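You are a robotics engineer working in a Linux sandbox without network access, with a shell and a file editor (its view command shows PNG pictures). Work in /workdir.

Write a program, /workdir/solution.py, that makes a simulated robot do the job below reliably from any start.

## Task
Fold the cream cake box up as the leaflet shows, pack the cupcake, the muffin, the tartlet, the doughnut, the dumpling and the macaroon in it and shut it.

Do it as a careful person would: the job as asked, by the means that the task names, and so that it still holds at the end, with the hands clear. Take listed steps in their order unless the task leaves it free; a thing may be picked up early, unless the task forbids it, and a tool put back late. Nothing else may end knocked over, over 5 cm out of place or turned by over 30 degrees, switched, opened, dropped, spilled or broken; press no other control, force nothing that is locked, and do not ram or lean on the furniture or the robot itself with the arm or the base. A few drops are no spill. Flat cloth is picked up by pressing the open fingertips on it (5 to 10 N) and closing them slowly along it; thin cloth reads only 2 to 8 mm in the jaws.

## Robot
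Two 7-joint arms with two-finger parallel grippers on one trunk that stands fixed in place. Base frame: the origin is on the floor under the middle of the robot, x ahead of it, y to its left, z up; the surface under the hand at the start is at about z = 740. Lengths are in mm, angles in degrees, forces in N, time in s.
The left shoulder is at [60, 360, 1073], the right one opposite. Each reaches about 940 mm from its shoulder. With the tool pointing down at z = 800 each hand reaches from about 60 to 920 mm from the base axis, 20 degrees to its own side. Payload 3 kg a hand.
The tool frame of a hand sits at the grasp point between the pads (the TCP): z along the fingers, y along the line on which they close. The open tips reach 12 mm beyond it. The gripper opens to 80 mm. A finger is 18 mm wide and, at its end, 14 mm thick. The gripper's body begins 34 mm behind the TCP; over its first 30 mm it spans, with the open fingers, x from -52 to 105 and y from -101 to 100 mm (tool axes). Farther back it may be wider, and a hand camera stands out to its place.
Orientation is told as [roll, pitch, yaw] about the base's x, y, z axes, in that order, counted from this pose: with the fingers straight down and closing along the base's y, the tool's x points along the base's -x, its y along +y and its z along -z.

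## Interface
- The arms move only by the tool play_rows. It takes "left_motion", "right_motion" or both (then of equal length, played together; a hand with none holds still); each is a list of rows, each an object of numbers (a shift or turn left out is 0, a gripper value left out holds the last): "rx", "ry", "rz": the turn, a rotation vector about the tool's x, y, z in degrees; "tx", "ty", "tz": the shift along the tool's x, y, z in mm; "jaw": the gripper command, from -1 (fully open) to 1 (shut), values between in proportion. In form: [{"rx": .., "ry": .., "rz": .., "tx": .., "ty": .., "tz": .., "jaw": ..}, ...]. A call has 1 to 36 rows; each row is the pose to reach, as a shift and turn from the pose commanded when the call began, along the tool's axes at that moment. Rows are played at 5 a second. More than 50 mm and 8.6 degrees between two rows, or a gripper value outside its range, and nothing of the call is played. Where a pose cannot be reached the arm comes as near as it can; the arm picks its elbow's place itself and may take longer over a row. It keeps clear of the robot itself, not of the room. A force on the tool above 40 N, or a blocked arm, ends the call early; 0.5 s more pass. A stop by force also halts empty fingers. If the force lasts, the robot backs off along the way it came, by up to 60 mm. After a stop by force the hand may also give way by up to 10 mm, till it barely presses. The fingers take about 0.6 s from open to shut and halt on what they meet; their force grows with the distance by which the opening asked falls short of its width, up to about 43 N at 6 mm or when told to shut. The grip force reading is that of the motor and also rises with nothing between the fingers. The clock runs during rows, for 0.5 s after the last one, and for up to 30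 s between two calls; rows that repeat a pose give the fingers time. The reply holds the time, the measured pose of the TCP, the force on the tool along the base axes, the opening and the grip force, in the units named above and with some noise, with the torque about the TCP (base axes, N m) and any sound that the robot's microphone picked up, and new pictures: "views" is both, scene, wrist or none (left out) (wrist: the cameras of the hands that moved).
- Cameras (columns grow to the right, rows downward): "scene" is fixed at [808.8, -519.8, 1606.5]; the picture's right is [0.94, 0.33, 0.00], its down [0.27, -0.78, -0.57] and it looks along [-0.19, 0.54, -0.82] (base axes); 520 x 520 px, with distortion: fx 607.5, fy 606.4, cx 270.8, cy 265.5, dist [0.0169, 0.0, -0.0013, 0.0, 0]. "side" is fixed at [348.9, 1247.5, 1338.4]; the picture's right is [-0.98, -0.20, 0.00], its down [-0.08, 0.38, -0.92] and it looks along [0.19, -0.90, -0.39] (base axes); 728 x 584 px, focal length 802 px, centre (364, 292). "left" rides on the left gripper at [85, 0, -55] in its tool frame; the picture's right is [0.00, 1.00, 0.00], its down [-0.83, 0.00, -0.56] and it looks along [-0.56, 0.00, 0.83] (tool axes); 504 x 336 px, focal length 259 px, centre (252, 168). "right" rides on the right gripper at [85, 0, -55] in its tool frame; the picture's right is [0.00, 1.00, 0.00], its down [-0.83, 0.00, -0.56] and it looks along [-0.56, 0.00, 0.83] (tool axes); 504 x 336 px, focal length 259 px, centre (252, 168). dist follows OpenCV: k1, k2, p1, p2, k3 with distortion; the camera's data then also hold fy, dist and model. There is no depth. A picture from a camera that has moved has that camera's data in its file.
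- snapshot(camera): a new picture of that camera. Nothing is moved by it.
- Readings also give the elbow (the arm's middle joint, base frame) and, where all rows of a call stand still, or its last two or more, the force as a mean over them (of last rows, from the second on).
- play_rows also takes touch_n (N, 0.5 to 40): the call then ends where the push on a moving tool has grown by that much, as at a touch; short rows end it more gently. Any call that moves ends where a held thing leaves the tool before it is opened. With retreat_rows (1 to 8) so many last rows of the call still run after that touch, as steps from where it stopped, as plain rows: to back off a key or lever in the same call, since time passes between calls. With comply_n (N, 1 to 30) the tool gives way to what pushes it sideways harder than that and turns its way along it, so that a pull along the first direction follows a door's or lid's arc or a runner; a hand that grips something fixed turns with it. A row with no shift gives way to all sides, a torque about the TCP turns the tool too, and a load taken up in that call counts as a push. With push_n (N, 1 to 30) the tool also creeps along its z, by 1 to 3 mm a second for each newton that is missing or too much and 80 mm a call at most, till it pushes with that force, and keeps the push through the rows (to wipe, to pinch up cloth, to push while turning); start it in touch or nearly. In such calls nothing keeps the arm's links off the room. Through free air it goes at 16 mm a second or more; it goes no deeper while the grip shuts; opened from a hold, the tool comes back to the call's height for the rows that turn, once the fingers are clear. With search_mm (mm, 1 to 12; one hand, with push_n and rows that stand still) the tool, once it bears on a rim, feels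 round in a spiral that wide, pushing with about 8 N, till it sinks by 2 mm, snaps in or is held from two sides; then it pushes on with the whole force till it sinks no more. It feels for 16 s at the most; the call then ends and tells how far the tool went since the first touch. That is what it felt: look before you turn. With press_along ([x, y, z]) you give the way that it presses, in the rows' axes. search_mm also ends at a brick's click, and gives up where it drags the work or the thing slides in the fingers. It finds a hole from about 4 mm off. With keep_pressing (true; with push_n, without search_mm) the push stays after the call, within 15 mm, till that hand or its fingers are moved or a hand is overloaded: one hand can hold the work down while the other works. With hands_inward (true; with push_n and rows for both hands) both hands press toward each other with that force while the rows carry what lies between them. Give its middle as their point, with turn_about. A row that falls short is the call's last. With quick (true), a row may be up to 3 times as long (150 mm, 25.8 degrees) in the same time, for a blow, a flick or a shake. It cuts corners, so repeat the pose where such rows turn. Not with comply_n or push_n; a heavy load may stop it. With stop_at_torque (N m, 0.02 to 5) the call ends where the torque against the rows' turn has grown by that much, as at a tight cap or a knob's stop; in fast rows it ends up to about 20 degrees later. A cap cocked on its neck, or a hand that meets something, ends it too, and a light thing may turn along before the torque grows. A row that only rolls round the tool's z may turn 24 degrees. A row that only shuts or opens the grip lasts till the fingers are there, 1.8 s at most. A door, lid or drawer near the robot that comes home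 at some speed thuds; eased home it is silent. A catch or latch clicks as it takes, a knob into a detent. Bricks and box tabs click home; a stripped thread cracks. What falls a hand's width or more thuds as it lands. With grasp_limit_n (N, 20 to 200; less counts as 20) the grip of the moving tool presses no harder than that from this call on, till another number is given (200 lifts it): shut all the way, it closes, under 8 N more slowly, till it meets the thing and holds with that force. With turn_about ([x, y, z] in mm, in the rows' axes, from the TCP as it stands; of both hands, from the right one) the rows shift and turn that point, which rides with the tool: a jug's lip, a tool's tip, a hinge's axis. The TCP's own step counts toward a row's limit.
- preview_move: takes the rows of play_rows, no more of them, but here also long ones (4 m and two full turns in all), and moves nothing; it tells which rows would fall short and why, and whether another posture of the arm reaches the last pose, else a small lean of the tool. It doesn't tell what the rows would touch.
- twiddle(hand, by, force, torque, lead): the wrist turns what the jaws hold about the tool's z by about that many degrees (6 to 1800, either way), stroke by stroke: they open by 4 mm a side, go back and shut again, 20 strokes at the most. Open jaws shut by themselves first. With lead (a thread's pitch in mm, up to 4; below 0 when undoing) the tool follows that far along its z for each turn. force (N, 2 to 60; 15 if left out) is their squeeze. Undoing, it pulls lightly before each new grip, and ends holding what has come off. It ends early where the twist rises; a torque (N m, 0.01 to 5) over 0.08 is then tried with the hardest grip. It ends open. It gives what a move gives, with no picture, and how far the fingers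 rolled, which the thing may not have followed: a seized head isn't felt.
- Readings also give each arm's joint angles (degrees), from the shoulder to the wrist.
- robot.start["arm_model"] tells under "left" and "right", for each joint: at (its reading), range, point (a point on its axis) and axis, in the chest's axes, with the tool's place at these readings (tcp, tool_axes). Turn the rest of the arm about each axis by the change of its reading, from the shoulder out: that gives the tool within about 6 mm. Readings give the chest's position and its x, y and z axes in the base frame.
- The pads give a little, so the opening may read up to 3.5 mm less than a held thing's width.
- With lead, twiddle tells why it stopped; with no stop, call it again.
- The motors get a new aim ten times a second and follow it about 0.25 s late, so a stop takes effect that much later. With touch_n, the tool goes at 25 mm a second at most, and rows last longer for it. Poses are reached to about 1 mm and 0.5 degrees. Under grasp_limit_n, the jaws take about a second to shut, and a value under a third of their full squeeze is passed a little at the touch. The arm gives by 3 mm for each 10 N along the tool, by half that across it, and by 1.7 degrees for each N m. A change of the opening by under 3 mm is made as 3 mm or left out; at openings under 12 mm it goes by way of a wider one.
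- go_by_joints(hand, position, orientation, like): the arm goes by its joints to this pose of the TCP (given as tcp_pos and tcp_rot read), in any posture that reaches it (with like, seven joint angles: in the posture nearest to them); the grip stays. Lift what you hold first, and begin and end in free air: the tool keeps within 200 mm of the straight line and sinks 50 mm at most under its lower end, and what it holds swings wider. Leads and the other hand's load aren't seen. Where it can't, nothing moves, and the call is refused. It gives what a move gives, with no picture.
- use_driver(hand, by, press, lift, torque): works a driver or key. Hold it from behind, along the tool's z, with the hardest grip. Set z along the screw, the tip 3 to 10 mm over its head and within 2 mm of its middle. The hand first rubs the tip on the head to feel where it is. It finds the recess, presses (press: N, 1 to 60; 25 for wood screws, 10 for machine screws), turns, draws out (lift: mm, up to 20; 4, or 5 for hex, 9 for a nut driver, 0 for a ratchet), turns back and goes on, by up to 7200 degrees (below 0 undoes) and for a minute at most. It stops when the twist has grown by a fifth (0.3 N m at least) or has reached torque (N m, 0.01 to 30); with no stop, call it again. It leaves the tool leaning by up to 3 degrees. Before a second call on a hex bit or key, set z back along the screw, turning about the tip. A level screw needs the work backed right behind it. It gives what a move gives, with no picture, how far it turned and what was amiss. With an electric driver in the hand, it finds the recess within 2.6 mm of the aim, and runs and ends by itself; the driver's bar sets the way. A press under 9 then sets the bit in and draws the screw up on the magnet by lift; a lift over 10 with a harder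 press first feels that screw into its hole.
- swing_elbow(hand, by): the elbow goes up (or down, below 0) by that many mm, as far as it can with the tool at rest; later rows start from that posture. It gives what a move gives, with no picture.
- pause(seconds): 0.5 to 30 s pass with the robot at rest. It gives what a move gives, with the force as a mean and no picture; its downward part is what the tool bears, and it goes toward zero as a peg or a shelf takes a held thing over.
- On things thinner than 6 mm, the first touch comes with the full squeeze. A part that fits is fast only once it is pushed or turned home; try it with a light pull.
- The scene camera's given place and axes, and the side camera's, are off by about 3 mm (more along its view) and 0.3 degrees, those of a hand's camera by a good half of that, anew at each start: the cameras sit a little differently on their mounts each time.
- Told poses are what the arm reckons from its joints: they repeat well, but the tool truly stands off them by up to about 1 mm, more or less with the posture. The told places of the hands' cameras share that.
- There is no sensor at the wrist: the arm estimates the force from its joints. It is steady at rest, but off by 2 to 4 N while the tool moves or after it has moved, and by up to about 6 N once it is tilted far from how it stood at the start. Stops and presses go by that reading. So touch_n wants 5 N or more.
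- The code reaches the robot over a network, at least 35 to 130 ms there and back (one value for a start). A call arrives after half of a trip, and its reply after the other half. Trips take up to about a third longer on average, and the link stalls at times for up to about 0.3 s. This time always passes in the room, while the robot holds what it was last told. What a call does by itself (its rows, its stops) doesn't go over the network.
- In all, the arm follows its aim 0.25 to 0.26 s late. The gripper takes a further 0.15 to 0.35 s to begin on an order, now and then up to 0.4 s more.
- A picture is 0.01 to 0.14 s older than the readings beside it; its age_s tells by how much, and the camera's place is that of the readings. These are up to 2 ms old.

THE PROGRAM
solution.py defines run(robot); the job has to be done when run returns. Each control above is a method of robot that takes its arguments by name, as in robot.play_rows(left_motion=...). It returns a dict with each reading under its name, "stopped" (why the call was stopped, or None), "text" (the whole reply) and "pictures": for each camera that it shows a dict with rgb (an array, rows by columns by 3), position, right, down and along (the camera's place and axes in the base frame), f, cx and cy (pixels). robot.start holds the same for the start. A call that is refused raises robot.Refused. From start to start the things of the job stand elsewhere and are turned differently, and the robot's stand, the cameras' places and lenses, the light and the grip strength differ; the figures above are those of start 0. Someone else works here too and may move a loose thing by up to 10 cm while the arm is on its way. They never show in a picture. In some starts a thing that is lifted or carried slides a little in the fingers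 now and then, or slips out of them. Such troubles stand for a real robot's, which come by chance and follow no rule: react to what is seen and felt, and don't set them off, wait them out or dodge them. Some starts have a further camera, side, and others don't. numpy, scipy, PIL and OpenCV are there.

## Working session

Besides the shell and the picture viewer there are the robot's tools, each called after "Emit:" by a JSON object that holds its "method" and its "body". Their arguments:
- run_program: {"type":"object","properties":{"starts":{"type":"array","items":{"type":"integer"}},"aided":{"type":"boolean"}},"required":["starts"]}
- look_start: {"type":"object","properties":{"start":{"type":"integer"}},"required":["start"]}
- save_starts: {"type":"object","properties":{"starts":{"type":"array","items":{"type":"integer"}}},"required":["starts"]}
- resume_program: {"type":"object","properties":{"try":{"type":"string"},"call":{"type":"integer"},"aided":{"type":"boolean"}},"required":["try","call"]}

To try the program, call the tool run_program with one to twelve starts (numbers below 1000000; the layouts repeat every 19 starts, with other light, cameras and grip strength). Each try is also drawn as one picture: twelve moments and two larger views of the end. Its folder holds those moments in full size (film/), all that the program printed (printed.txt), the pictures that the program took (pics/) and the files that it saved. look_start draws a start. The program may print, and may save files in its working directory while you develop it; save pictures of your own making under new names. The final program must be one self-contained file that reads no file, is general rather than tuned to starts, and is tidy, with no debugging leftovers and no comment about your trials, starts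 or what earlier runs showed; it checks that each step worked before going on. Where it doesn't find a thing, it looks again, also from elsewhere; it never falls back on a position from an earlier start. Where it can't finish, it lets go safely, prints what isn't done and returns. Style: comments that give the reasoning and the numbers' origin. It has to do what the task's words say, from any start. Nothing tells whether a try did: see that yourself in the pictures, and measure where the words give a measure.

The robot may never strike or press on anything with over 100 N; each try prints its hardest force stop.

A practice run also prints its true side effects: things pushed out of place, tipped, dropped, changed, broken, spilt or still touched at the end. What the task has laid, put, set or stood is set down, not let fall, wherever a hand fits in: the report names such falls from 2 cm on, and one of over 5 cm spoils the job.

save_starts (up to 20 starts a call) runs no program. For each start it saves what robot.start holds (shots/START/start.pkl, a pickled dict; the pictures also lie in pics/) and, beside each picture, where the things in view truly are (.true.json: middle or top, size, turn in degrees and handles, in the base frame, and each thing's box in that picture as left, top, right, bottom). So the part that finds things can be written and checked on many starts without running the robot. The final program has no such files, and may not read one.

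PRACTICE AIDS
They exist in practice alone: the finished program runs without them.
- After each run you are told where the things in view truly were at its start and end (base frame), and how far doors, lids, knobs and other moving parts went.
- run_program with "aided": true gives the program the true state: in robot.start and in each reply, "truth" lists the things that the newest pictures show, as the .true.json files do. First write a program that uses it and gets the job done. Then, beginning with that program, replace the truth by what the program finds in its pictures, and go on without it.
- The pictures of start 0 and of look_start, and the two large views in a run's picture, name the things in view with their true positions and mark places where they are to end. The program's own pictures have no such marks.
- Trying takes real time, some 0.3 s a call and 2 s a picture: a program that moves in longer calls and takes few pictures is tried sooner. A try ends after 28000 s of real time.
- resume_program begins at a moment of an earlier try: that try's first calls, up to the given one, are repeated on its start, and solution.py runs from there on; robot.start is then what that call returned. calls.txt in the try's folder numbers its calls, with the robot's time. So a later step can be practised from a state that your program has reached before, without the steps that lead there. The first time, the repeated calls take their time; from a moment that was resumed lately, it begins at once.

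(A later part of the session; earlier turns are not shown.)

View /workdir/dev/mont.png

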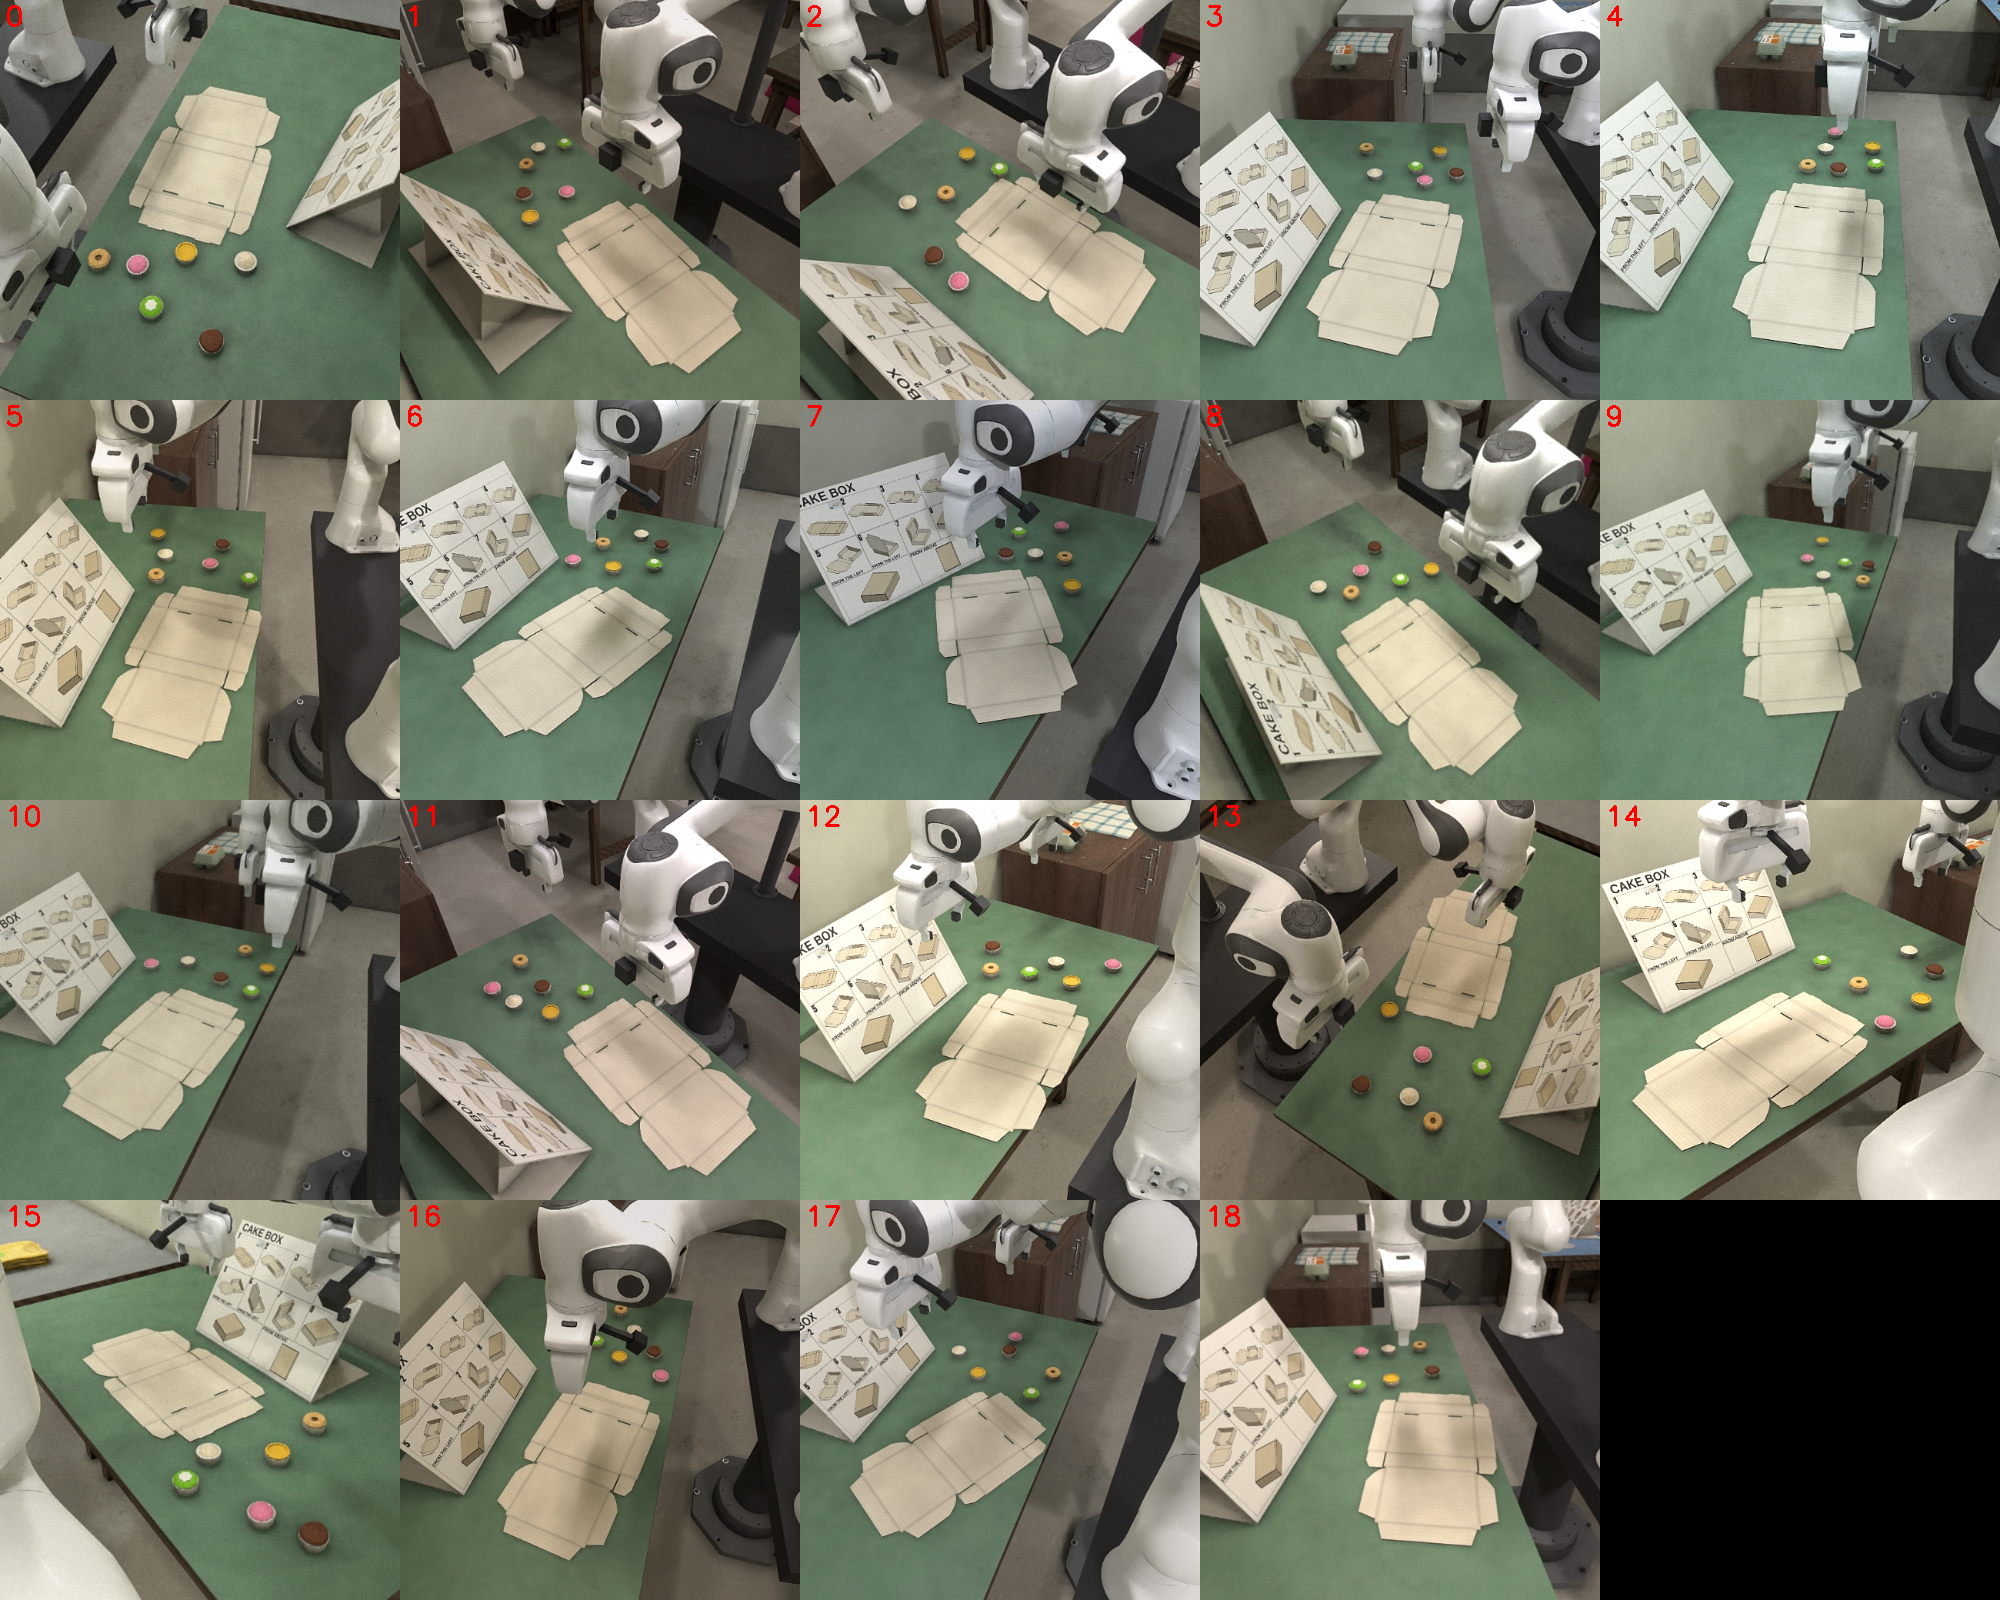

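```bash
cd /workdir; cat > dev/lib0.py <<'E'
import numpy as np, cv2, pickle
from scipy.spatial.transform import Rotation as Rot, Slerp
R0=np.diag([-1.,1.,-1.])
def rpy2R(r): return Rot.from_euler('xyz',r,degrees=True).as_matrix()@R0
def R2rpy(R): return Rot.from_matrix(R@R0).as_euler('xyz',degrees=True)
def unit(v):
    v=np.array(v,float); return v/np.linalg.norm(v)
def rot(axis,deg): return Rot.from_rotvec(unit(axis)*np.radians(deg)).as_matrix()
class Bot:
    def __init__(s,robot):
        s.r=robot; s.last=robot.start; s.cmd={}
        for h in('left','right'): s.cmd[h]=s.meas(h)
    def meas(s,h): return np.array(s.last[h+'_tcp_pos'],float),rpy2R(s.last[h+'_tcp_rot'])
    def path(s,h,way,step=40,astep=8):
        p,R=s.cmd[h]; out=[]
        for w in way:
            q,S=np.array(w[0],float),w[1]; jaw=w[2] if len(w)>2 else None
            rv=Rot.from_matrix(R.T@S).as_rotvec()
            n=max(1,int(np.ceil(max(np.linalg.norm(q-p)/step,np.degrees(np.linalg.norm(rv))/astep))))
            for i in range(1,n+1):
                out.append((p+(q-p)*i/n,R@Rot.from_rotvec(rv*i/n).as_matrix(),jaw))
            p,R=q,S
        return out
    def rows(s,h,poses):
        p,R=s.cmd[h]; rows=[]
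        for q,S,jaw in poses:
            t=R.T@(q-p); r=np.degrees(Rot.from_matrix(R.T@S).as_rotvec())
            d=dict(tx=t[0],ty=t[1],tz=t[2],rx=r[0],ry=r[1],rz=r[2])
            if jaw is not None: d['jaw']=jaw
            rows.append({k:float(v) for k,v in d.items()})
        return rows
    def go(s,left=None,right=None,step=40,astep=8,**kw):
        P={h:s.path(h,w,step,astep) for h,w in(('left',left),('right',right)) if w}
        n=max(len(v) for v in P.values())
        for h in P: P[h]+= [P[h][-1]]*(n-len(P[h]))
        views=kw.pop('views',None)
        for i in range(0,n,36):
            a={h+'_motion':s.rows(h,P[h][i:i+36]) for h in P}
            if views and i+36>=n: a['views']=views
            s.last=s.r.play_rows(**a,**kw)
            for h in P:
                s.cmd[h]=P[h][i:i+36][-1][:2]
            if s.last['stopped']:
                print('STOP',s.last['stopped'])
                for h in P: s.cmd[h]=s.meas(h)
                break
        for h in P:
            p,R=s.meas(h)
            print(h,'t',s.last['time_s'],'pos',p,'err',np.round(p-s.cmd[h][0],1),round(np.degrees(Rot.from_matrix(R.T@s.cmd[h][1]).magnitude()),1),'F',s.last[h+'_wrist_force'],'w',s.last[h+'_grip_width'],s.last[h+'_grip_force'],'q',s.last[h+'_joint angles'])
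        return s.last
CAMP=np.array([85.,0,-55]); CAMZ=unit([-0.561,0,0.828])
def look_pose(cam,target,down):
    """tool pose so that the hand camera sits at cam, looks at target, picture's down ~ down"""
    z=unit(np.array(target,float)-cam); d=np.array(down,float); d=unit(d-z*(d@z)); r=np.cross(d,z)
    C=np.array([[0,1,0],[-CAMZ[2],0,CAMZ[0]],CAMZ]).T
    R=np.column_stack([r,d,z])@C.T
    return np.array(cam)-R@CAMP,R
E
cat > dev/e1.py <<'E'
def run(robot):
    b=Bot(robot)
    print(robot.start['truth'] if 'truth' in robot.start else None)
    print([a for a in dir(robot) if not a.startswith('_')])
    # leaflet
    n=unit([-0.82,0,0.57])
    for k,(y,z,d) in enumerate([(120,870,300),(250,930,150),(120,930,150),(0,930,150),(250,850,150),(120,850,150),(0,850,150)]):
        tgt=np.array([870+(z-870)*0.6,y,z])
        p,R=look_pose(tgt+n*(d+20),tgt,[0,0,-1])
        # camera on the robot's side: picture upside down
        p,R=look_pose(tgt+n*(d+20),tgt,[0,0,1])
        print(p,R2rpy(R))
        r=b.go(left=[(p,R,1)],views='wrist')
        print(r['text'])
    for y in (40,130,220,310):
        p,R=look_pose(np.array([570,y,990.]),[570,y,740],[1,0,0])
        r=b.go(left=[(p,R,-1)],views='wrist')
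E
cat dev/lib0.py dev/e1.py > solution.py; python3 -c "
import json
for s in (5,12,15,17):
    t=json.load(open(f'shots/{s}/pics/000_scene.true.json'))['things']
    print([x for x in t if x['name'] in('leaflet','cream cake box')])
"
```

```text
[{'name': 'cream cake box', 'centre': [465.0, 131.0, 741.0], 'size': [198.0, 153.0, 3.0], 'yaw': -8.0, 'tilt': 0, 'foot_top_z': [740.0, 743.0], 'box': [190, 270, 316, 352]}, {'name': 'leaflet', 'centre': [769.0, 194.0, 873.0], 'size': [420.0, 193.0, 265.0], 'yaw': -94.0, 'tilt': 0, 'foot_top_z': [740.0, 1005.0], 'box': [-2, 127, 174, 427]}]
[{'name': 'cream cake box', 'centre': [446.0, 203.0, 741.0], 'size': [198.0, 153.0, 3.0], 'yaw': 10.0, 'tilt': 0, 'foot_top_z': [740.0, 743.0], 'box': [213, 270, 349, 350]}, {'name': 'leaflet', 'centre': [757.0, 306.0, 873.0], 'size': [420.0, 193.0, 265.0], 'yaw': -88.0, 'tilt': 0, 'foot_top_z': [740.0, 1005.0], 'box': [-1, 109, 217, 368]}]
[{'name': 'cream cake box', 'centre': [577.0, 132.0, 741.0], 'size': [198.0, 153.0, 3.0], 'yaw': -4.0, 'tilt': 0, 'foot_top_z': [740.0, 743.0], 'box': [164, 207, 310, 286]}, {'name': 'leaflet', 'centre': [855.0, 111.0, 873.0], 'size': [420.0, 193.0, 265.0], 'yaw': -93.0, 'tilt': 0, 'foot_top_z': [740.0, 1005.0], 'box': [255, 24, 481, 265]}]
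[{'name': 'cream cake box', 'centre': [511.0, 198.0, 741.0], 'size': [198.0, 153.0, 3.0], 'yaw': -24.0, 'tilt': 0, 'foot_top_z': [740.0, 743.0], 'box': [165, 268, 289, 369]}, {'name': 'leaflet', 'centre': [894.0, 133.0, 873.0], 'size': [420.0, 193.0, 265.0], 'yaw': -86.0, 'tilt': 0, 'foot_top_z': [740.0, 1005.0], 'box': [-2, 104, 175, 316]}]
```

```bash
cd /workdir; cat > dev/e1.py <<'E'
def run(robot):
    b=Bot(robot)
    print([a for a in dir(robot) if not a.startswith('_')])
    n=unit([-0.82,0.06,0.57])
    b.go(left=[(b.cmd['left'][0]+[0,0,30],R0)])
    for k,(y,z,d) in enumerate([(194,880,300),(330,930,165),(240,930,165),(150,930,165),(60,930,165),(60,860,165),(150,860,165),(240,860,165),(330,860,165),(250,800,165),(120,800,165)]):
        tgt=np.array([769+(z-873)*0.7+(y-194)*0.07,y,z])
        p,R=look_pose(tgt+n*d,tgt,[0,0,1])
        r=b.go(left=[(p,R,-1)],views='wrist')
    print(r['text'])
    for y in (40,130,220,310):
        p,R=look_pose(np.array([465+(y-131)*0.14,y,960.]),[465+(y-131)*0.14,y,740],[1,0,0])
        r=b.go(left=[(p,R,-1)],views='wrist')
E
cat dev/lib0.py dev/e1.py > solution.py
```

```text
(no output)
```

Emit:
{"method": "run_program", "body": {"starts": [5], "aided": true}}

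```text
start 5: the program ran to its end; ended at 22 s after 16 calls; force stops 0; side effects: none; picture: runs/002_start5/film.png
truly, at the start (base frame, mm): cream cake box middle [465.0, 131.0, 741.0], turned -8.0 degrees; cupcake middle [354.0, -88.0, 754.0], turned 126.0 degrees; cream cake box inside top [465.0, 133.0, 743.0], turned -8.0 degrees; muffin middle [445.0, -232.0, 755.0], turned 104.0 degrees; tartlet middle [650.0, -258.0, 752.0], turned 85.0 degrees; doughnut middle [609.0, -63.0, 754.0], turned -55.0 degrees; dumpling middle [468.0, -137.0, 755.0], turned -26.0 degrees; macaroon middle [605.0, -163.0, 755.0], turned 9.0 degrees; leaflet middle [769.0, 194.0, 873.0], turned -94.0 degrees; cream cake box right side middle [584.0, 114.0, 741.0], turned to 0.0 degrees (shut 90.0, open 0.0); cream cake box right back ear middle [598.0, 211.0, 741.0], turned to 0.0 degrees (shut 90.0, open 0.0); cream cake box right front ear middle [570.0, 15.0, 741.0], turned to -0.0 degrees (shut 90.0, open 0.0); cream cake box back wall middle [479.0, 229.0, 741.0], turned to -0.0 degrees (shut 90.0, open 0.0); cream cake box front wall middle [451.0, 34.0, 741.0], turned to -0.0 degrees (shut 90.0, open 0.0); cream cake box wall top middle [447.0, 10.0, 741.0], turned to -0.0 degrees (shut 90.0, open 0.0); cream cake box inner wall middle [444.0, -15.0, 741.0], turned to 0.0 degrees (shut 90.0, open 0.0)
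truly, at the end (base frame, mm): cream cake box middle [465.0, 131.0, 741.0], turned -8.0 degrees; cupcake middle [354.0, -88.0, 754.0], turned 126.0 degrees; cream cake box inside top [465.0, 133.0, 743.0], turned -8.0 degrees; muffin middle [445.0, -232.0, 755.0], turned 104.0 degrees; tartlet middle [650.0, -258.0, 752.0], turned 85.0 degrees; doughnut middle [609.0, -63.0, 754.0], turned -55.0 degrees; dumpling middle [468.0, -137.0, 755.0], turned -26.0 degrees; macaroon middle [605.0, -163.0, 755.0], turned 9.0 degrees; cream cake box lid middle [492.0, 321.0, 741.0], turned to 0.0 degrees (shut 90.0, open 0.0); cream cake box right lid wing middle [602.0, 308.0, 741.0], turned to 0.0 degrees (shut 90.0, open 0.0); cream cake box back wall middle [479.0, 229.0, 741.0], turned to -0.0 degrees (shut 90.0, open 0.0); cream cake box lid flap middle [504.0, 409.0, 741.0], turned to 0.0 degrees (shut 90.0, open 0.0); cream cake box right back ear middle [598.0, 211.0, 741.0], turned to 0.0 degrees (shut 90.0, open 0.0); cream cake box left lid wing middle [382.0, 339.0, 741.0], turned to 0.0 degrees (shut 90.0, open 0.0); cream cake box left back ear middle [359.0, 245.0, 741.0], turned to 0.0 degrees (shut 90.0, open 0.0); cream cake box right side middle [584.0, 114.0, 741.0], turned to 0.0 degrees (shut 90.0, open 0.0)
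truly, parts that move: cream cake box right side turns from 90 (shut) to 0 (open) degrees: 0 at the start, 0 to 0 on the way, 0 at the end; cream cake box right back ear turns from 90 (shut) to 0 (open) degrees: 0 at the start, 0 to 0 on the way, 0 at the end; cream cake box right front ear turns from 90 (shut) to 0 (open) degrees: -0 at the start, -0 to -0 on the way, -0 at the end; cream cake box back wall turns from 90 (shut) to 0 (open) degrees: -0 at the start, -0 to -0 on the way, -0 at the end; cream cake box front wall turns from 90 (shut) to 0 (open) degrees: -0 at the start, -0 to -0 on the way, -0 at the end; cream cake box wall top turns from 90 (shut) to 0 (open) degrees: -0 at the start, -0 to -0 on the way, -0 at the end; cream cake box inner wall turns from 90 (shut) to 0 (open) degrees: 0 at the start, 0 to 0 on the way, 0 at the end; cream cake box right lid wing turns from 90 (shut) to 0 (open) degrees: 0 at the start, 0 to 0 on the way, 0 at the end
[ 775.6  243.6 1003.4] err [-0.1  0.9  0. ] 0.3 F [0.7, 1.6, 0.1] w 80.2 0.0 q [11.7, 25.2, -2.4, 100.8, -2.2, 32.9, 7.3]
left t 7.1 pos [ 770.2  154.  1003.5] err [0.8 1.3 0.1] 0.3 F [-0.3, 1.9, -0.7] w 80.2 0.1 q [19.3, 27.8, -2.9, 96.4, -6.1, 35.3, 17.3]
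left t 8.4 pos [ 763.9   63.3 1002.7] err [ 0.8  0.6 -0.7] 0.3 F [0.0, 1.5, -0.5] w 80.2 0.0 q [26.3, 32.6, -3.1, 88.5, -8.9, 39.4, 26.0]
left t 9.8 pos [714.5  62.7 933.5] err [0.4 0.  0.1] 0.2 F [0.3, 0.9, -1.6] w 80.2 0.0 q [29.1, 30.6, -4.6, 102.9, -11.8, 27.2, 31.1]
left t 11.0 pos [721.  152.5 933.7] err [ 0.6 -0.2  0.3] 0.2 F [1.0, 0.0, -1.3] w 80.2 0.1 q [20.6, 26.4, -3.2, 110.3, -9.0, 22.9, 21.5]
left t 12.2 pos [726.7 241.9 933.6] err [-0.  -0.8  0.2] 0.1 F [-0.5, -0.5, -0.3] w 80.2 0.2 q [10.9, 24.1, -1.0, 114.4, -4.9, 20.5, 10.2]
left t 13.5 pos [733.1 332.5 933.6] err [ 0.1 -0.2  0.2] 0.1 F [0.7, -0.9, -1.2] w 80.2 0.0 q [0.4, 23.6, 1.9, 115.3, 0.1, 19.9, -2.2]
left t 14.7 pos [685.2 253.2 872.9] err [-0.2  0.5 -0.5] 0.3 F [0.3, 1.2, -0.6] w 80.2 0.1 q [12.7, 25.6, -3.3, 123.7, -5.2, 9.6, 11.0]
left t 16.2 pos [676.6 123.5 873.3] err [ 0.3  0.8 -0.1] 0.3 F [-0.2, 1.4, -0.4] w 80.2 0.1 q [30.5, 29.1, -9.7, 117.2, -9.0, 14.1, 27.1]
time_s: 16.2
left_tcp_pos: [676.6, 123.5, 873.3]
left_tcp_rot: [0.2, -21.2, -4.0]
left_wrist_force: [-0.2, 1.4, -0.4]
left_torque: [0.1, 0.17, 0.04]
left_grip_width: 80.2
left_grip_force: 0.1
left_joint angles: [30.5, 29.1, -9.7, 117.2, -9.0, 14.1, 27.1]
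left_elbow: [261.0, 257.9, 1308.8]
right_tcp_pos: [628.4, -291.3, 1035.9]
right_tcp_rot: [0.0, 0.0, 0.0]
right_wrist_force: [-0.1, 0.4, -0.2]
right_torque: [-0.25, 0.07, 0.0]
right_grip_width: 80.2
right_grip_force: 0.1
right_joint angles: [5.7, 6.2, 1.2, 116.1, -0.2, 57.7, 7.0]
right_elbow: [175.1, -347.1, 1378.0]
left joints allow a turn about the tool's z of: [270.0, -140.0]
chest position: [-0.2, 0.2, 1072.9]
chest axes: [[1.0, 0.0, 0.0], [0.0, 1.0, -0.0002], [0.0, 0.0002, 1.0]]
left t 18.2 pos [491.8  39.5 866.9] err [ 0.  -0.5  0.1] 0.3 F [0.2, -0.3, -0.2] w 80.2 0.0 q [24.8, 30.9, 6.9, 105.2, 13.9, 74.1, 24.1]
left t 19.5 pos [504.6 129.9 867.3] err [ 0.2 -0.1  0.5] 0.3 F [0.2, -1.2, 0.2] w 80.2 0.0 q [19.3, 26.5, 3.8, 112.0, 11.5, 73.4, 16.6]
left t 20.7 pos [517.4 220.  866.7] err [ 0.4  0.  -0.1] 0.3 F [0.3, -1.2, -0.6] w 80.2 0.1 q [14.0, 24.4, 0.0, 115.4, 8.1, 73.5, 9.3]
left t 22.0 pos [529.3 310.7 867.5] err [-0.3  0.7  0.7] 0.2 F [-0.9, 0.7, 0.5] w 80.2 0.0 q [8.7, 24.0, -3.9, 115.9, 4.3, 74.1, 2.0]
```

```bash
cd /workdir; ls runs/002_start5 runs/002_start5/*/ | head -100; head -3 runs/002_start5/printed.txt; cat runs/002_start5/calls.txt | head -5; cat > dev/tile.py <<'E'
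import sys,cv2,numpy as np
# tile.py out cols scale [r] files...
out,cols,sc=sys.argv[1],int(sys.argv[2]),float(sys.argv[3]); fs=sys.argv[4:]
r=False
if fs[0]=='r': r=True; fs=fs[1:]
ims=[]
for f in fs:
    im=cv2.imread(f)
    if r: im=im[::-1,::-1].copy()
    im=cv2.resize(im,None,fx=sc,fy=sc,interpolation=cv2.INTER_CUBIC if sc>1 else cv2.INTER_AREA)
    cv2.putText(im,'/'.join(f.split('/')[-3::2])[:-4],(3,14),0,0.5,(0,0,255),1)
    ims.append(im)
H=max(i.shape[0] for i in ims); W=max(i.shape[1] for i in ims)
ims=[cv2.copyMakeBorder(i,0,H-i.shape[0],0,W-i.shape[1],0) for i in ims]
while len(ims)%cols: ims.append(ims[0]*0)
cv2.imwrite(out,np.vstack([np.hstack(ims[i:i+cols]) for i in range(0,len(ims),cols)]))
E
```

```text
runs/002_start5:
calls.txt
film
film.png
pics
printed.txt
solution.py

runs/002_start5/film/:
00_0s.png
01_0s.png
02_6s.png
03_6s.png
04_11s.png
05_11s.png
06_16s.png
07_16s.png
08_22s.png
09_22s.png
10_22s.png
11_22s.png

runs/002_start5/pics/:
000_left.json
000_left.png
000_right.json
000_right.png
000_scene.json
000_scene.png
000_side.json
000_side.png
002_left.json
002_left.png
003_left.json
003_left.png
004_left.json
004_left.png
006_left.json
006_left.png
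007_left.json
007_left.png
008_left.json
008_left.png
009_left.json
009_left.png
011_left.json
011_left.png
012_left.json
012_left.png
013_left.json
013_left.png
014_left.json
014_left.png
016_left.json
016_left.png
017_left.json
017_left.png
018_left.json
018_left.png
019_left.json
019_left.png
['Refused', 'start']
left t 1.3 pos [ 578.4  119.  1104.3] err [ 0.3 -0.1  0.1] 0.0 F [0.0, 0.3, -0.8] w 80.2 0.0 q [20.3, 2.8, 4.7, 110.1, -0.3, 67.1, 25.1]
left t 2.8 pos [ 626.4  204.4 1030.7] err [-0.5 -0.4  0.4] 0.2 F [-0.1, 0.7, 0.3] w 80.2 0.1 q [15.5, 1.4, 0.2, 130.2, -8.9, 27.8, 18.6]
1 1.3 s play_rows
2 2.8 s play_rows
3 4.6 s play_rows
4 5.9 s play_rows
5 7.1 s play_rows
```

```bash
cd /workdir; P=runs/002_start5/pics; python3 dev/tile.py dev/a.png 1 3 r $P/002_left.png; python3 dev/tile.py dev/b.png 2 2 r $P/003_left.png $P/006_left.png $P/012_left.png $P/009_left.png;  python3 dev/tile.py dev/c.png 2 2 r $P/016_left.png $P/017_left.png $P/018_left.png $P/019_left.png
```

```text
(no output)
```

View /workdir/dev/a.png

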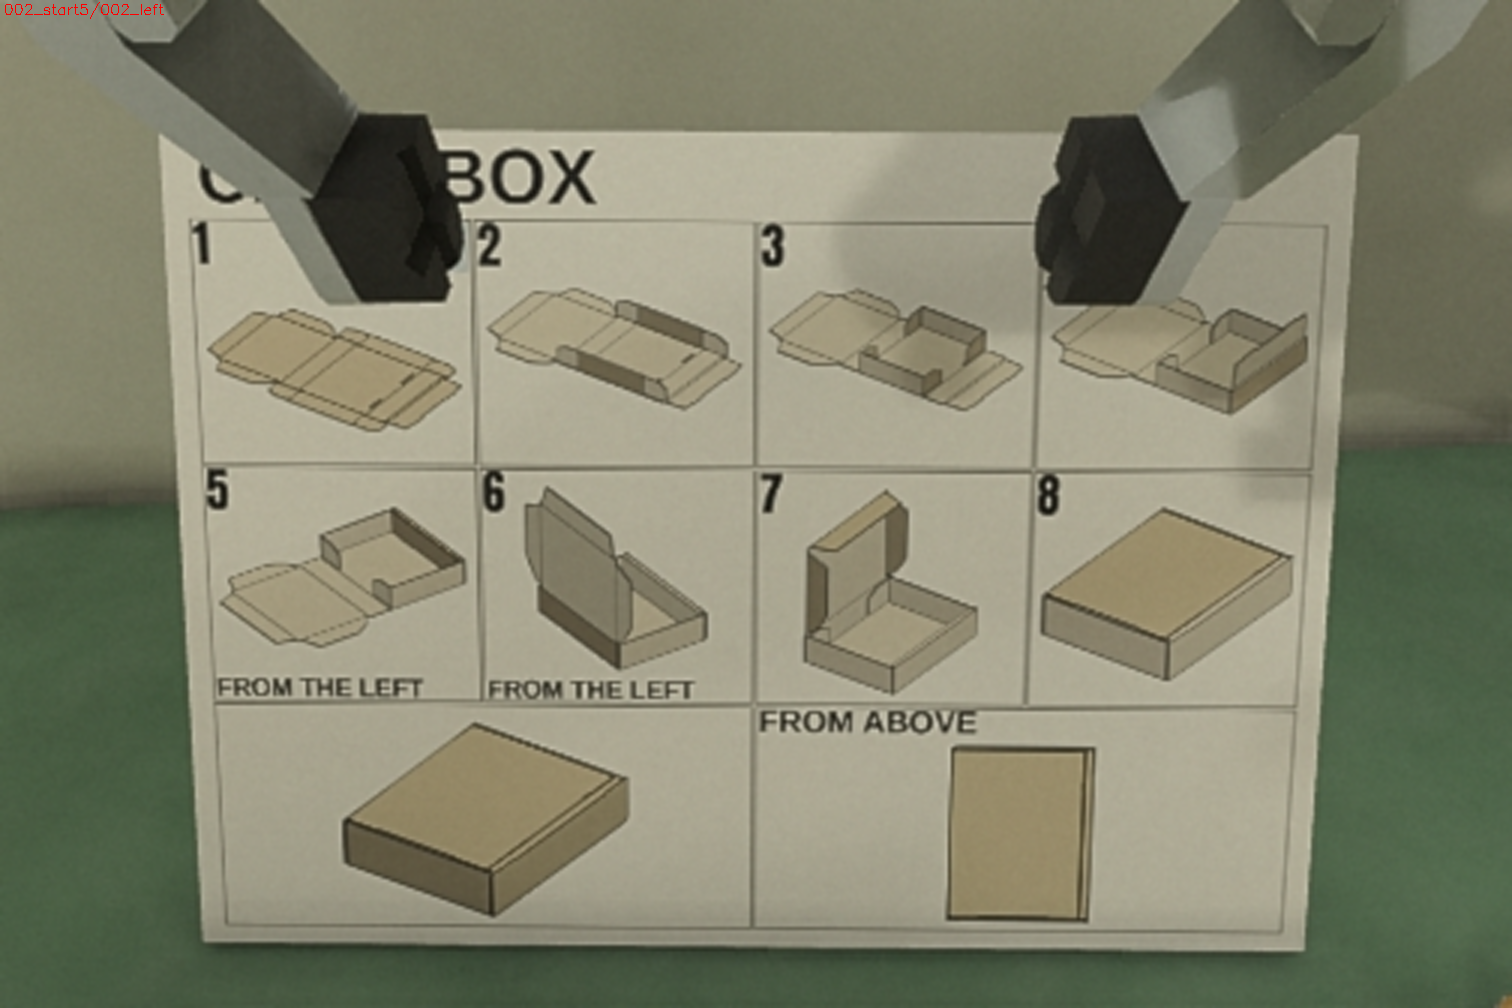

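View /workdir/dev/b.png

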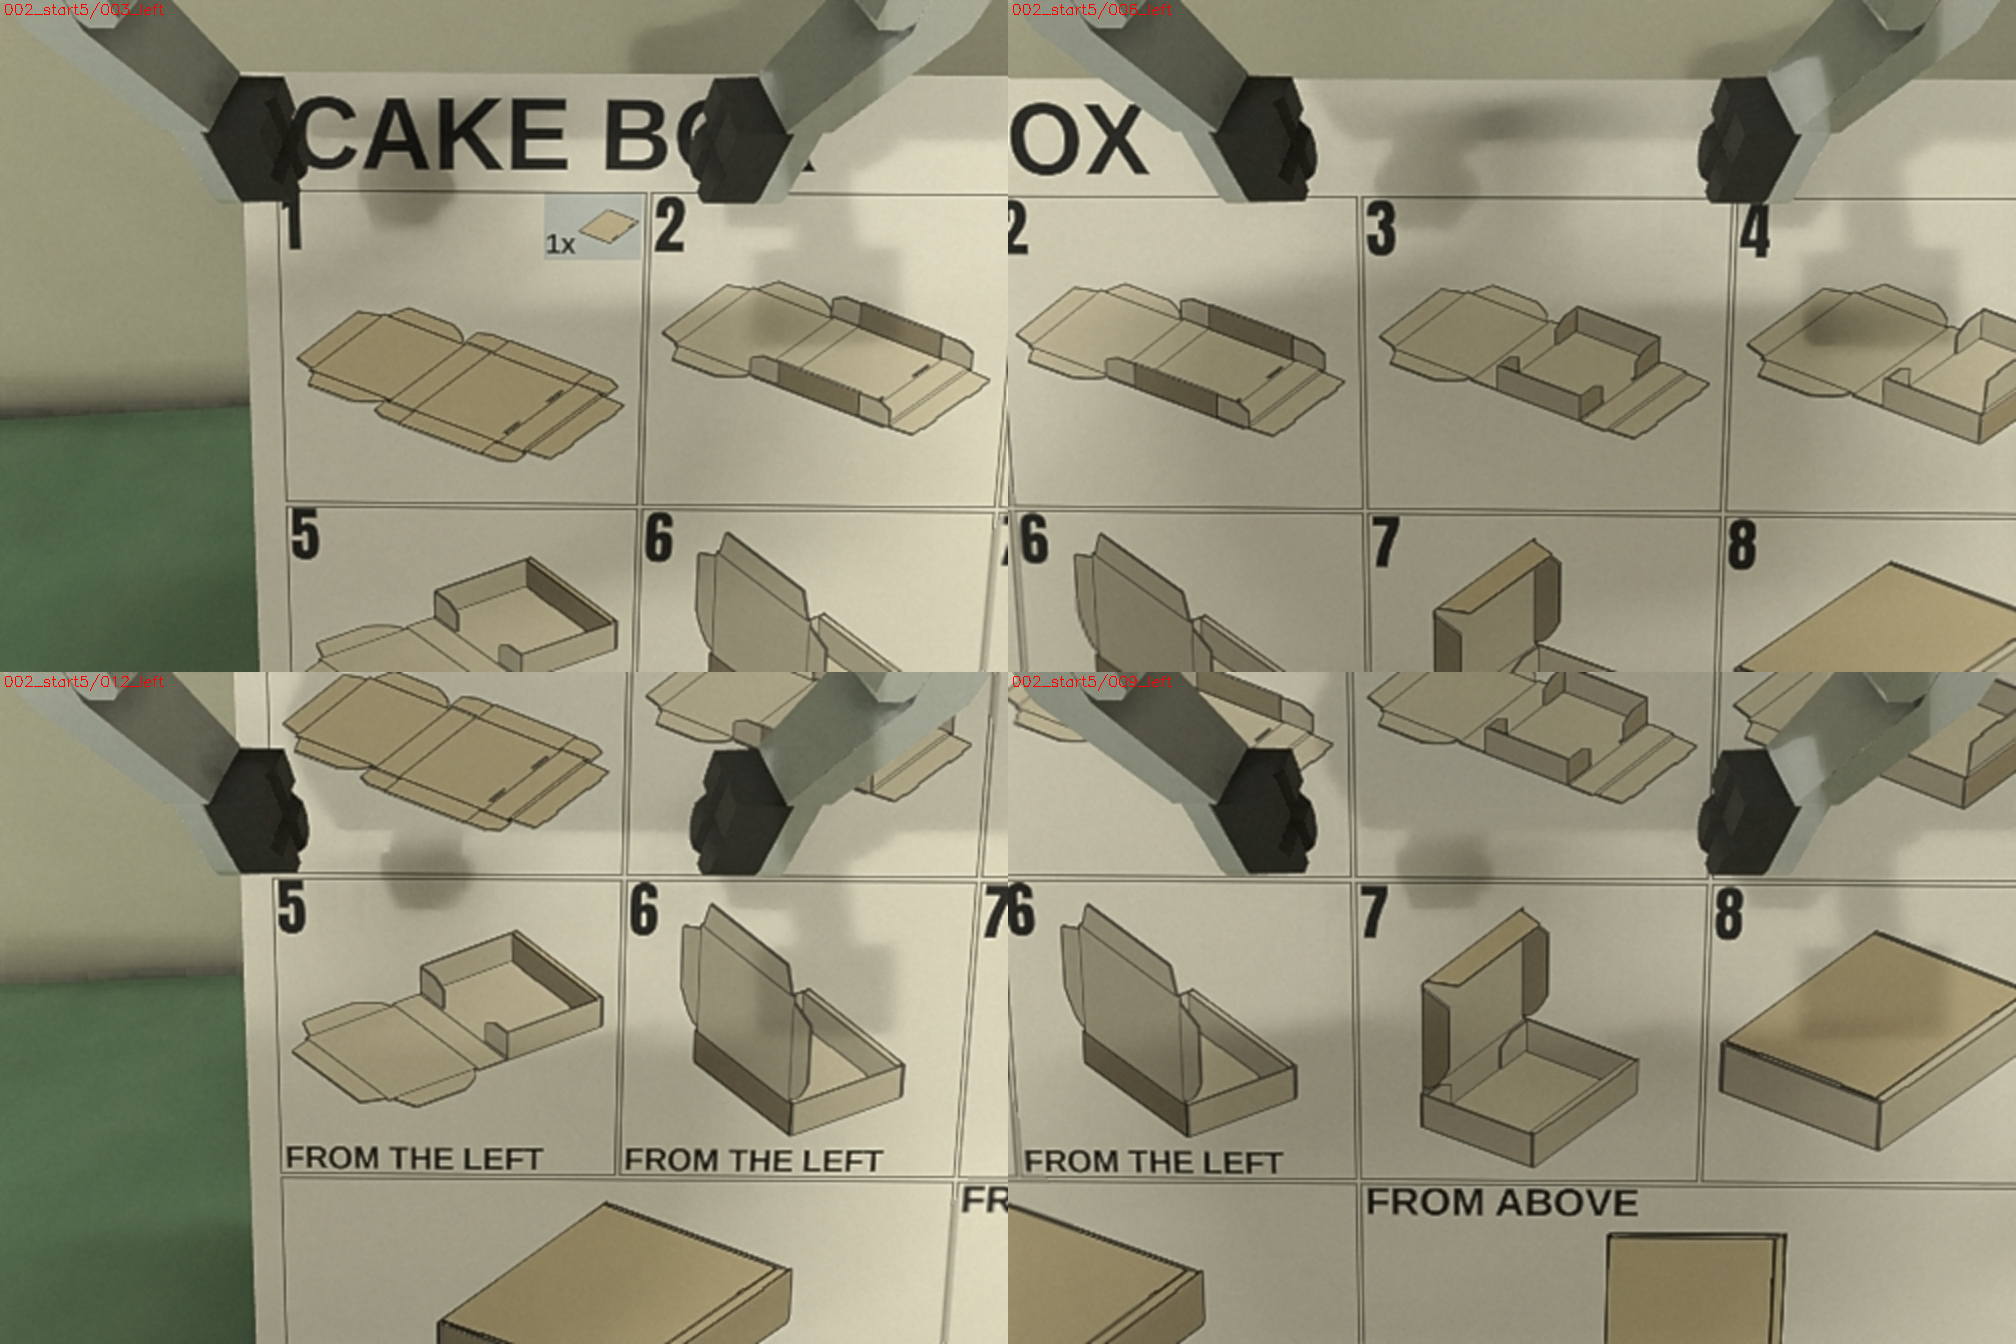

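View /workdir/dev/c.png

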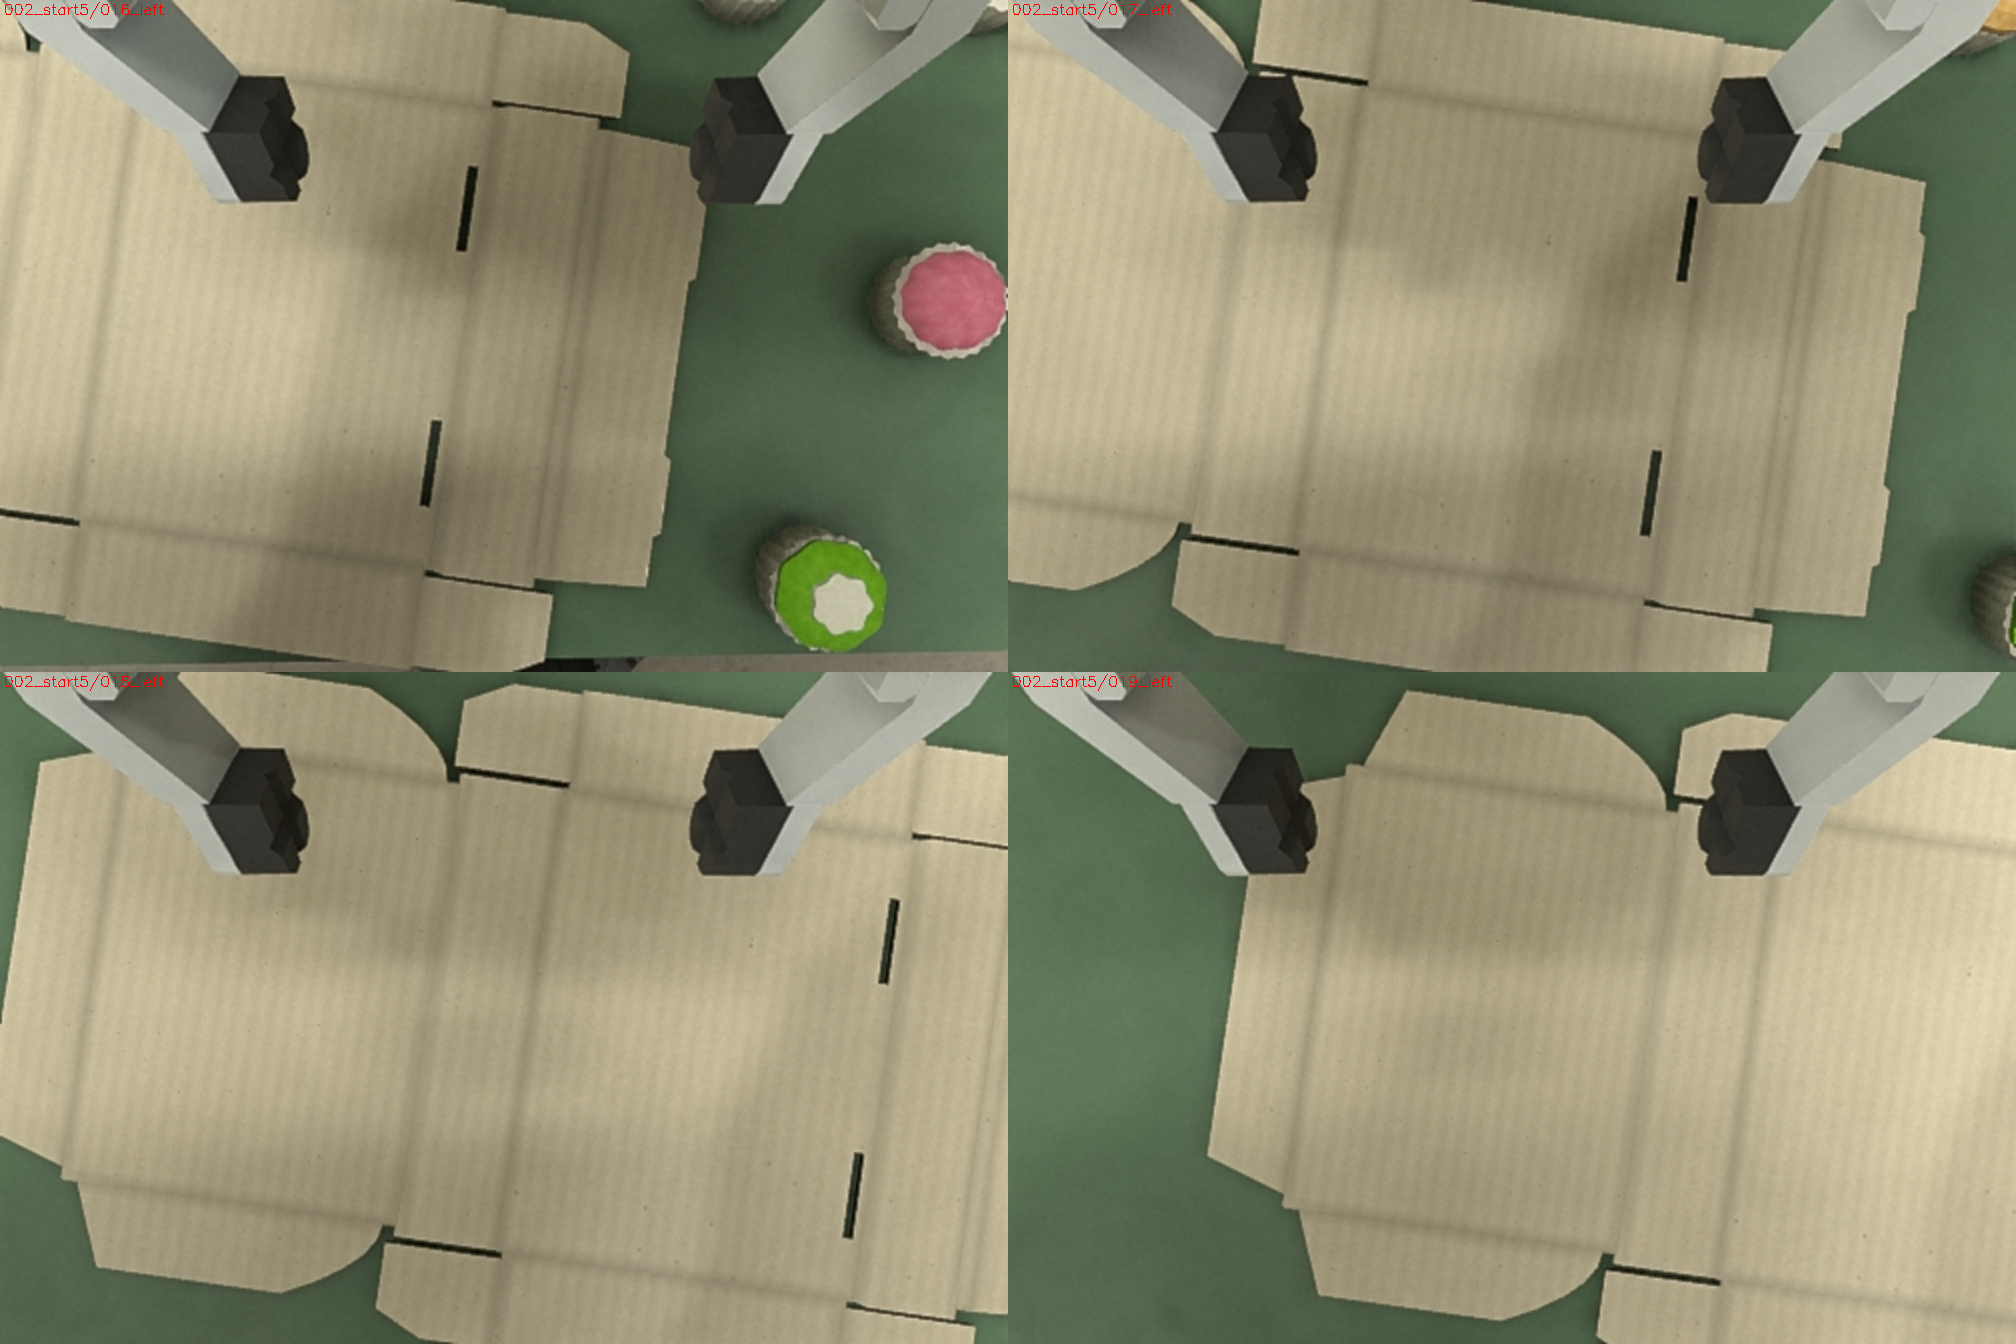

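```bash
cd /workdir; python3 -c "import mujoco; print(mujoco.__version__)"; cat > dev/ortho.py <<'E'
import json,cv2,numpy as np,sys
def cam(f):
    c=json.load(open(f+'.json')); c={k:np.array(v) if isinstance(v,list) else v for k,v in c.items()}
    c['rgb']=cv2.imread(f+'.png')[:,:,::-1]; return c
def proj(c,P):
    d=P-c['position']; z=d@c['along']; x=d@c['right']/z; y=d@c['down']/z
    if 'dist' in c:
        k1,k2,p1,p2,k3=c['dist']; r2=x*x+y*y; g=1+k1*r2+k2*r2**2+k3*r2**3
        x,y=x*g+2*p1*x*y+p2*(r2+2*x*x),y*g+p1*(r2+2*y*y)+2*p2*x*y
    return np.stack([c['cx']+c['f']*x,c['cy']+c.get('fy',c['f'])*y],-1)
if __name__=='__main__':
    S=4
    v,u=np.meshgrid(np.arange(-185*S,315*S)/S,np.arange(-155*S,155*S)/S)
    a=np.radians(-8.0)
    P=np.stack([465+u*np.cos(a)-v*np.sin(a),131+u*np.sin(a)+v*np.cos(a),u*0+743],-1)
    best=np.full(u.shape,1e9); out=np.zeros(u.shape+(3,),np.uint8)
    for n in (16,17,18,19):
        c=cam(f'runs/002_start5/pics/{n:03d}_left'); q=proj(c,P).astype(np.float32)-0.5
        im=cv2.remap(c['rgb'],q[...,0],q[...,1],cv2.INTER_CUBIC)
        d=np.abs(q[...,0]-252)
        bad=(q[...,1]<0)|(q[...,1]>335)|(d>251)|((q[...,1]>228)&(d>90))
        d=np.where(bad,1e8,d); m=d<best; out[m]=im[m]; best[m]=d[m]
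    out=out[:,:,::-1].copy()
    for x in range(-180,315,20):
        cv2.line(out,((x+185)*S,0),((x+185)*S,2000),(255,0,0),1); cv2.putText(out,str(x),((x+185)*S+2,12),0,0.45,(255,255,255),1)
    for x in range(-140,155,20):
        cv2.line(out,(0,(x+155)*S),(2000,(x+155)*S),(255,0,0),1); cv2.putText(out,str(x),(2,(x+155)*S-2),0,0.45,(255,255,255),1)
    cv2.imwrite('dev/a.png',out)
E
python3 dev/ortho.py
python3 - <<'E'
import json,glob,numpy as np,collections
acc=collections.defaultdict(list)
for s in range(19):
    T={}
    for f in glob.glob(f'shots/{s}/pics/*.true.json'):
        for x in json.load(open(f))['things']: T[x['name']]=x
    b=T['cream cake box']; a=np.radians(b['yaw']); 
    if 'cream cake box back wall' in T:
        d=np.array(T['cream cake box back wall']['axis']); a=(a+np.arctan2(d[1],d[0]))/2
    R=np.array([[np.cos(a),-np.sin(a),0],[np.sin(a),np.cos(a),0],[0,0,1]])
    for n,x in T.items():
        if 'pivot' in x:
            acc[n].append(np.r_[(np.array(x['centre'])-b['centre'])@R,(np.array(x['pivot'])-b['centre'])@R,np.array(x['axis'])@R])
np.set_printoptions(suppress=True,linewidth=200)
for n,v in acc.items(): print(n[15:].ljust(18),len(v),np.round(np.mean(v,0),1))
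E
```

```text
3.10.0
left side          14 [-120.5    0.2    0.   -98.9    0.1    0.     0.     1.     0. ]
back wall          19 [ 0.  98.3  0.  -0.2 76.7  0.   1.  -0.   0. ]
left back ear      9 [-120.3   97.7    0.  -121.1   73.5    0.     1.    -0.     0. ]
front wall         18 [ -0.  -98.3   0.   -0.1 -76.5   0.   -1.    0.    0. ]
left front ear     7 [-120.5 -100.2    0.  -121.4  -72.9    0.    -1.    -0.     0. ]
lid                9 [  0.  191.5   0.    0.  119.7   0.    1.    0.    0. ]
left lid wing      5 [-110.9  194.1    0.   -94.4  191.5    0.    -0.     1.     0. ]
wall top           14 [  -0.  -123.1    0.    -0.1 -119.5    0.    -1.     0.     0. ]
right side         14 [120.6   0.    0.   98.9   0.1   0.   -0.   -1.    0. ]
right back ear     12 [120.3  97.5   0.  121.1  73.3   0.    1.   -0.    0. ]
right front ear    11 [ 120.3 -100.4    0.   121.   -73.1    0.    -1.     0.     0. ]
inner wall         11 [  -0.1 -147.4    0.    -0.2 -126.3    0.    -1.     0.     0. ]
right lid wing     5 [110.5 193.9   0.   94.4 191.5   0.    0.   -1.    0. ]
```

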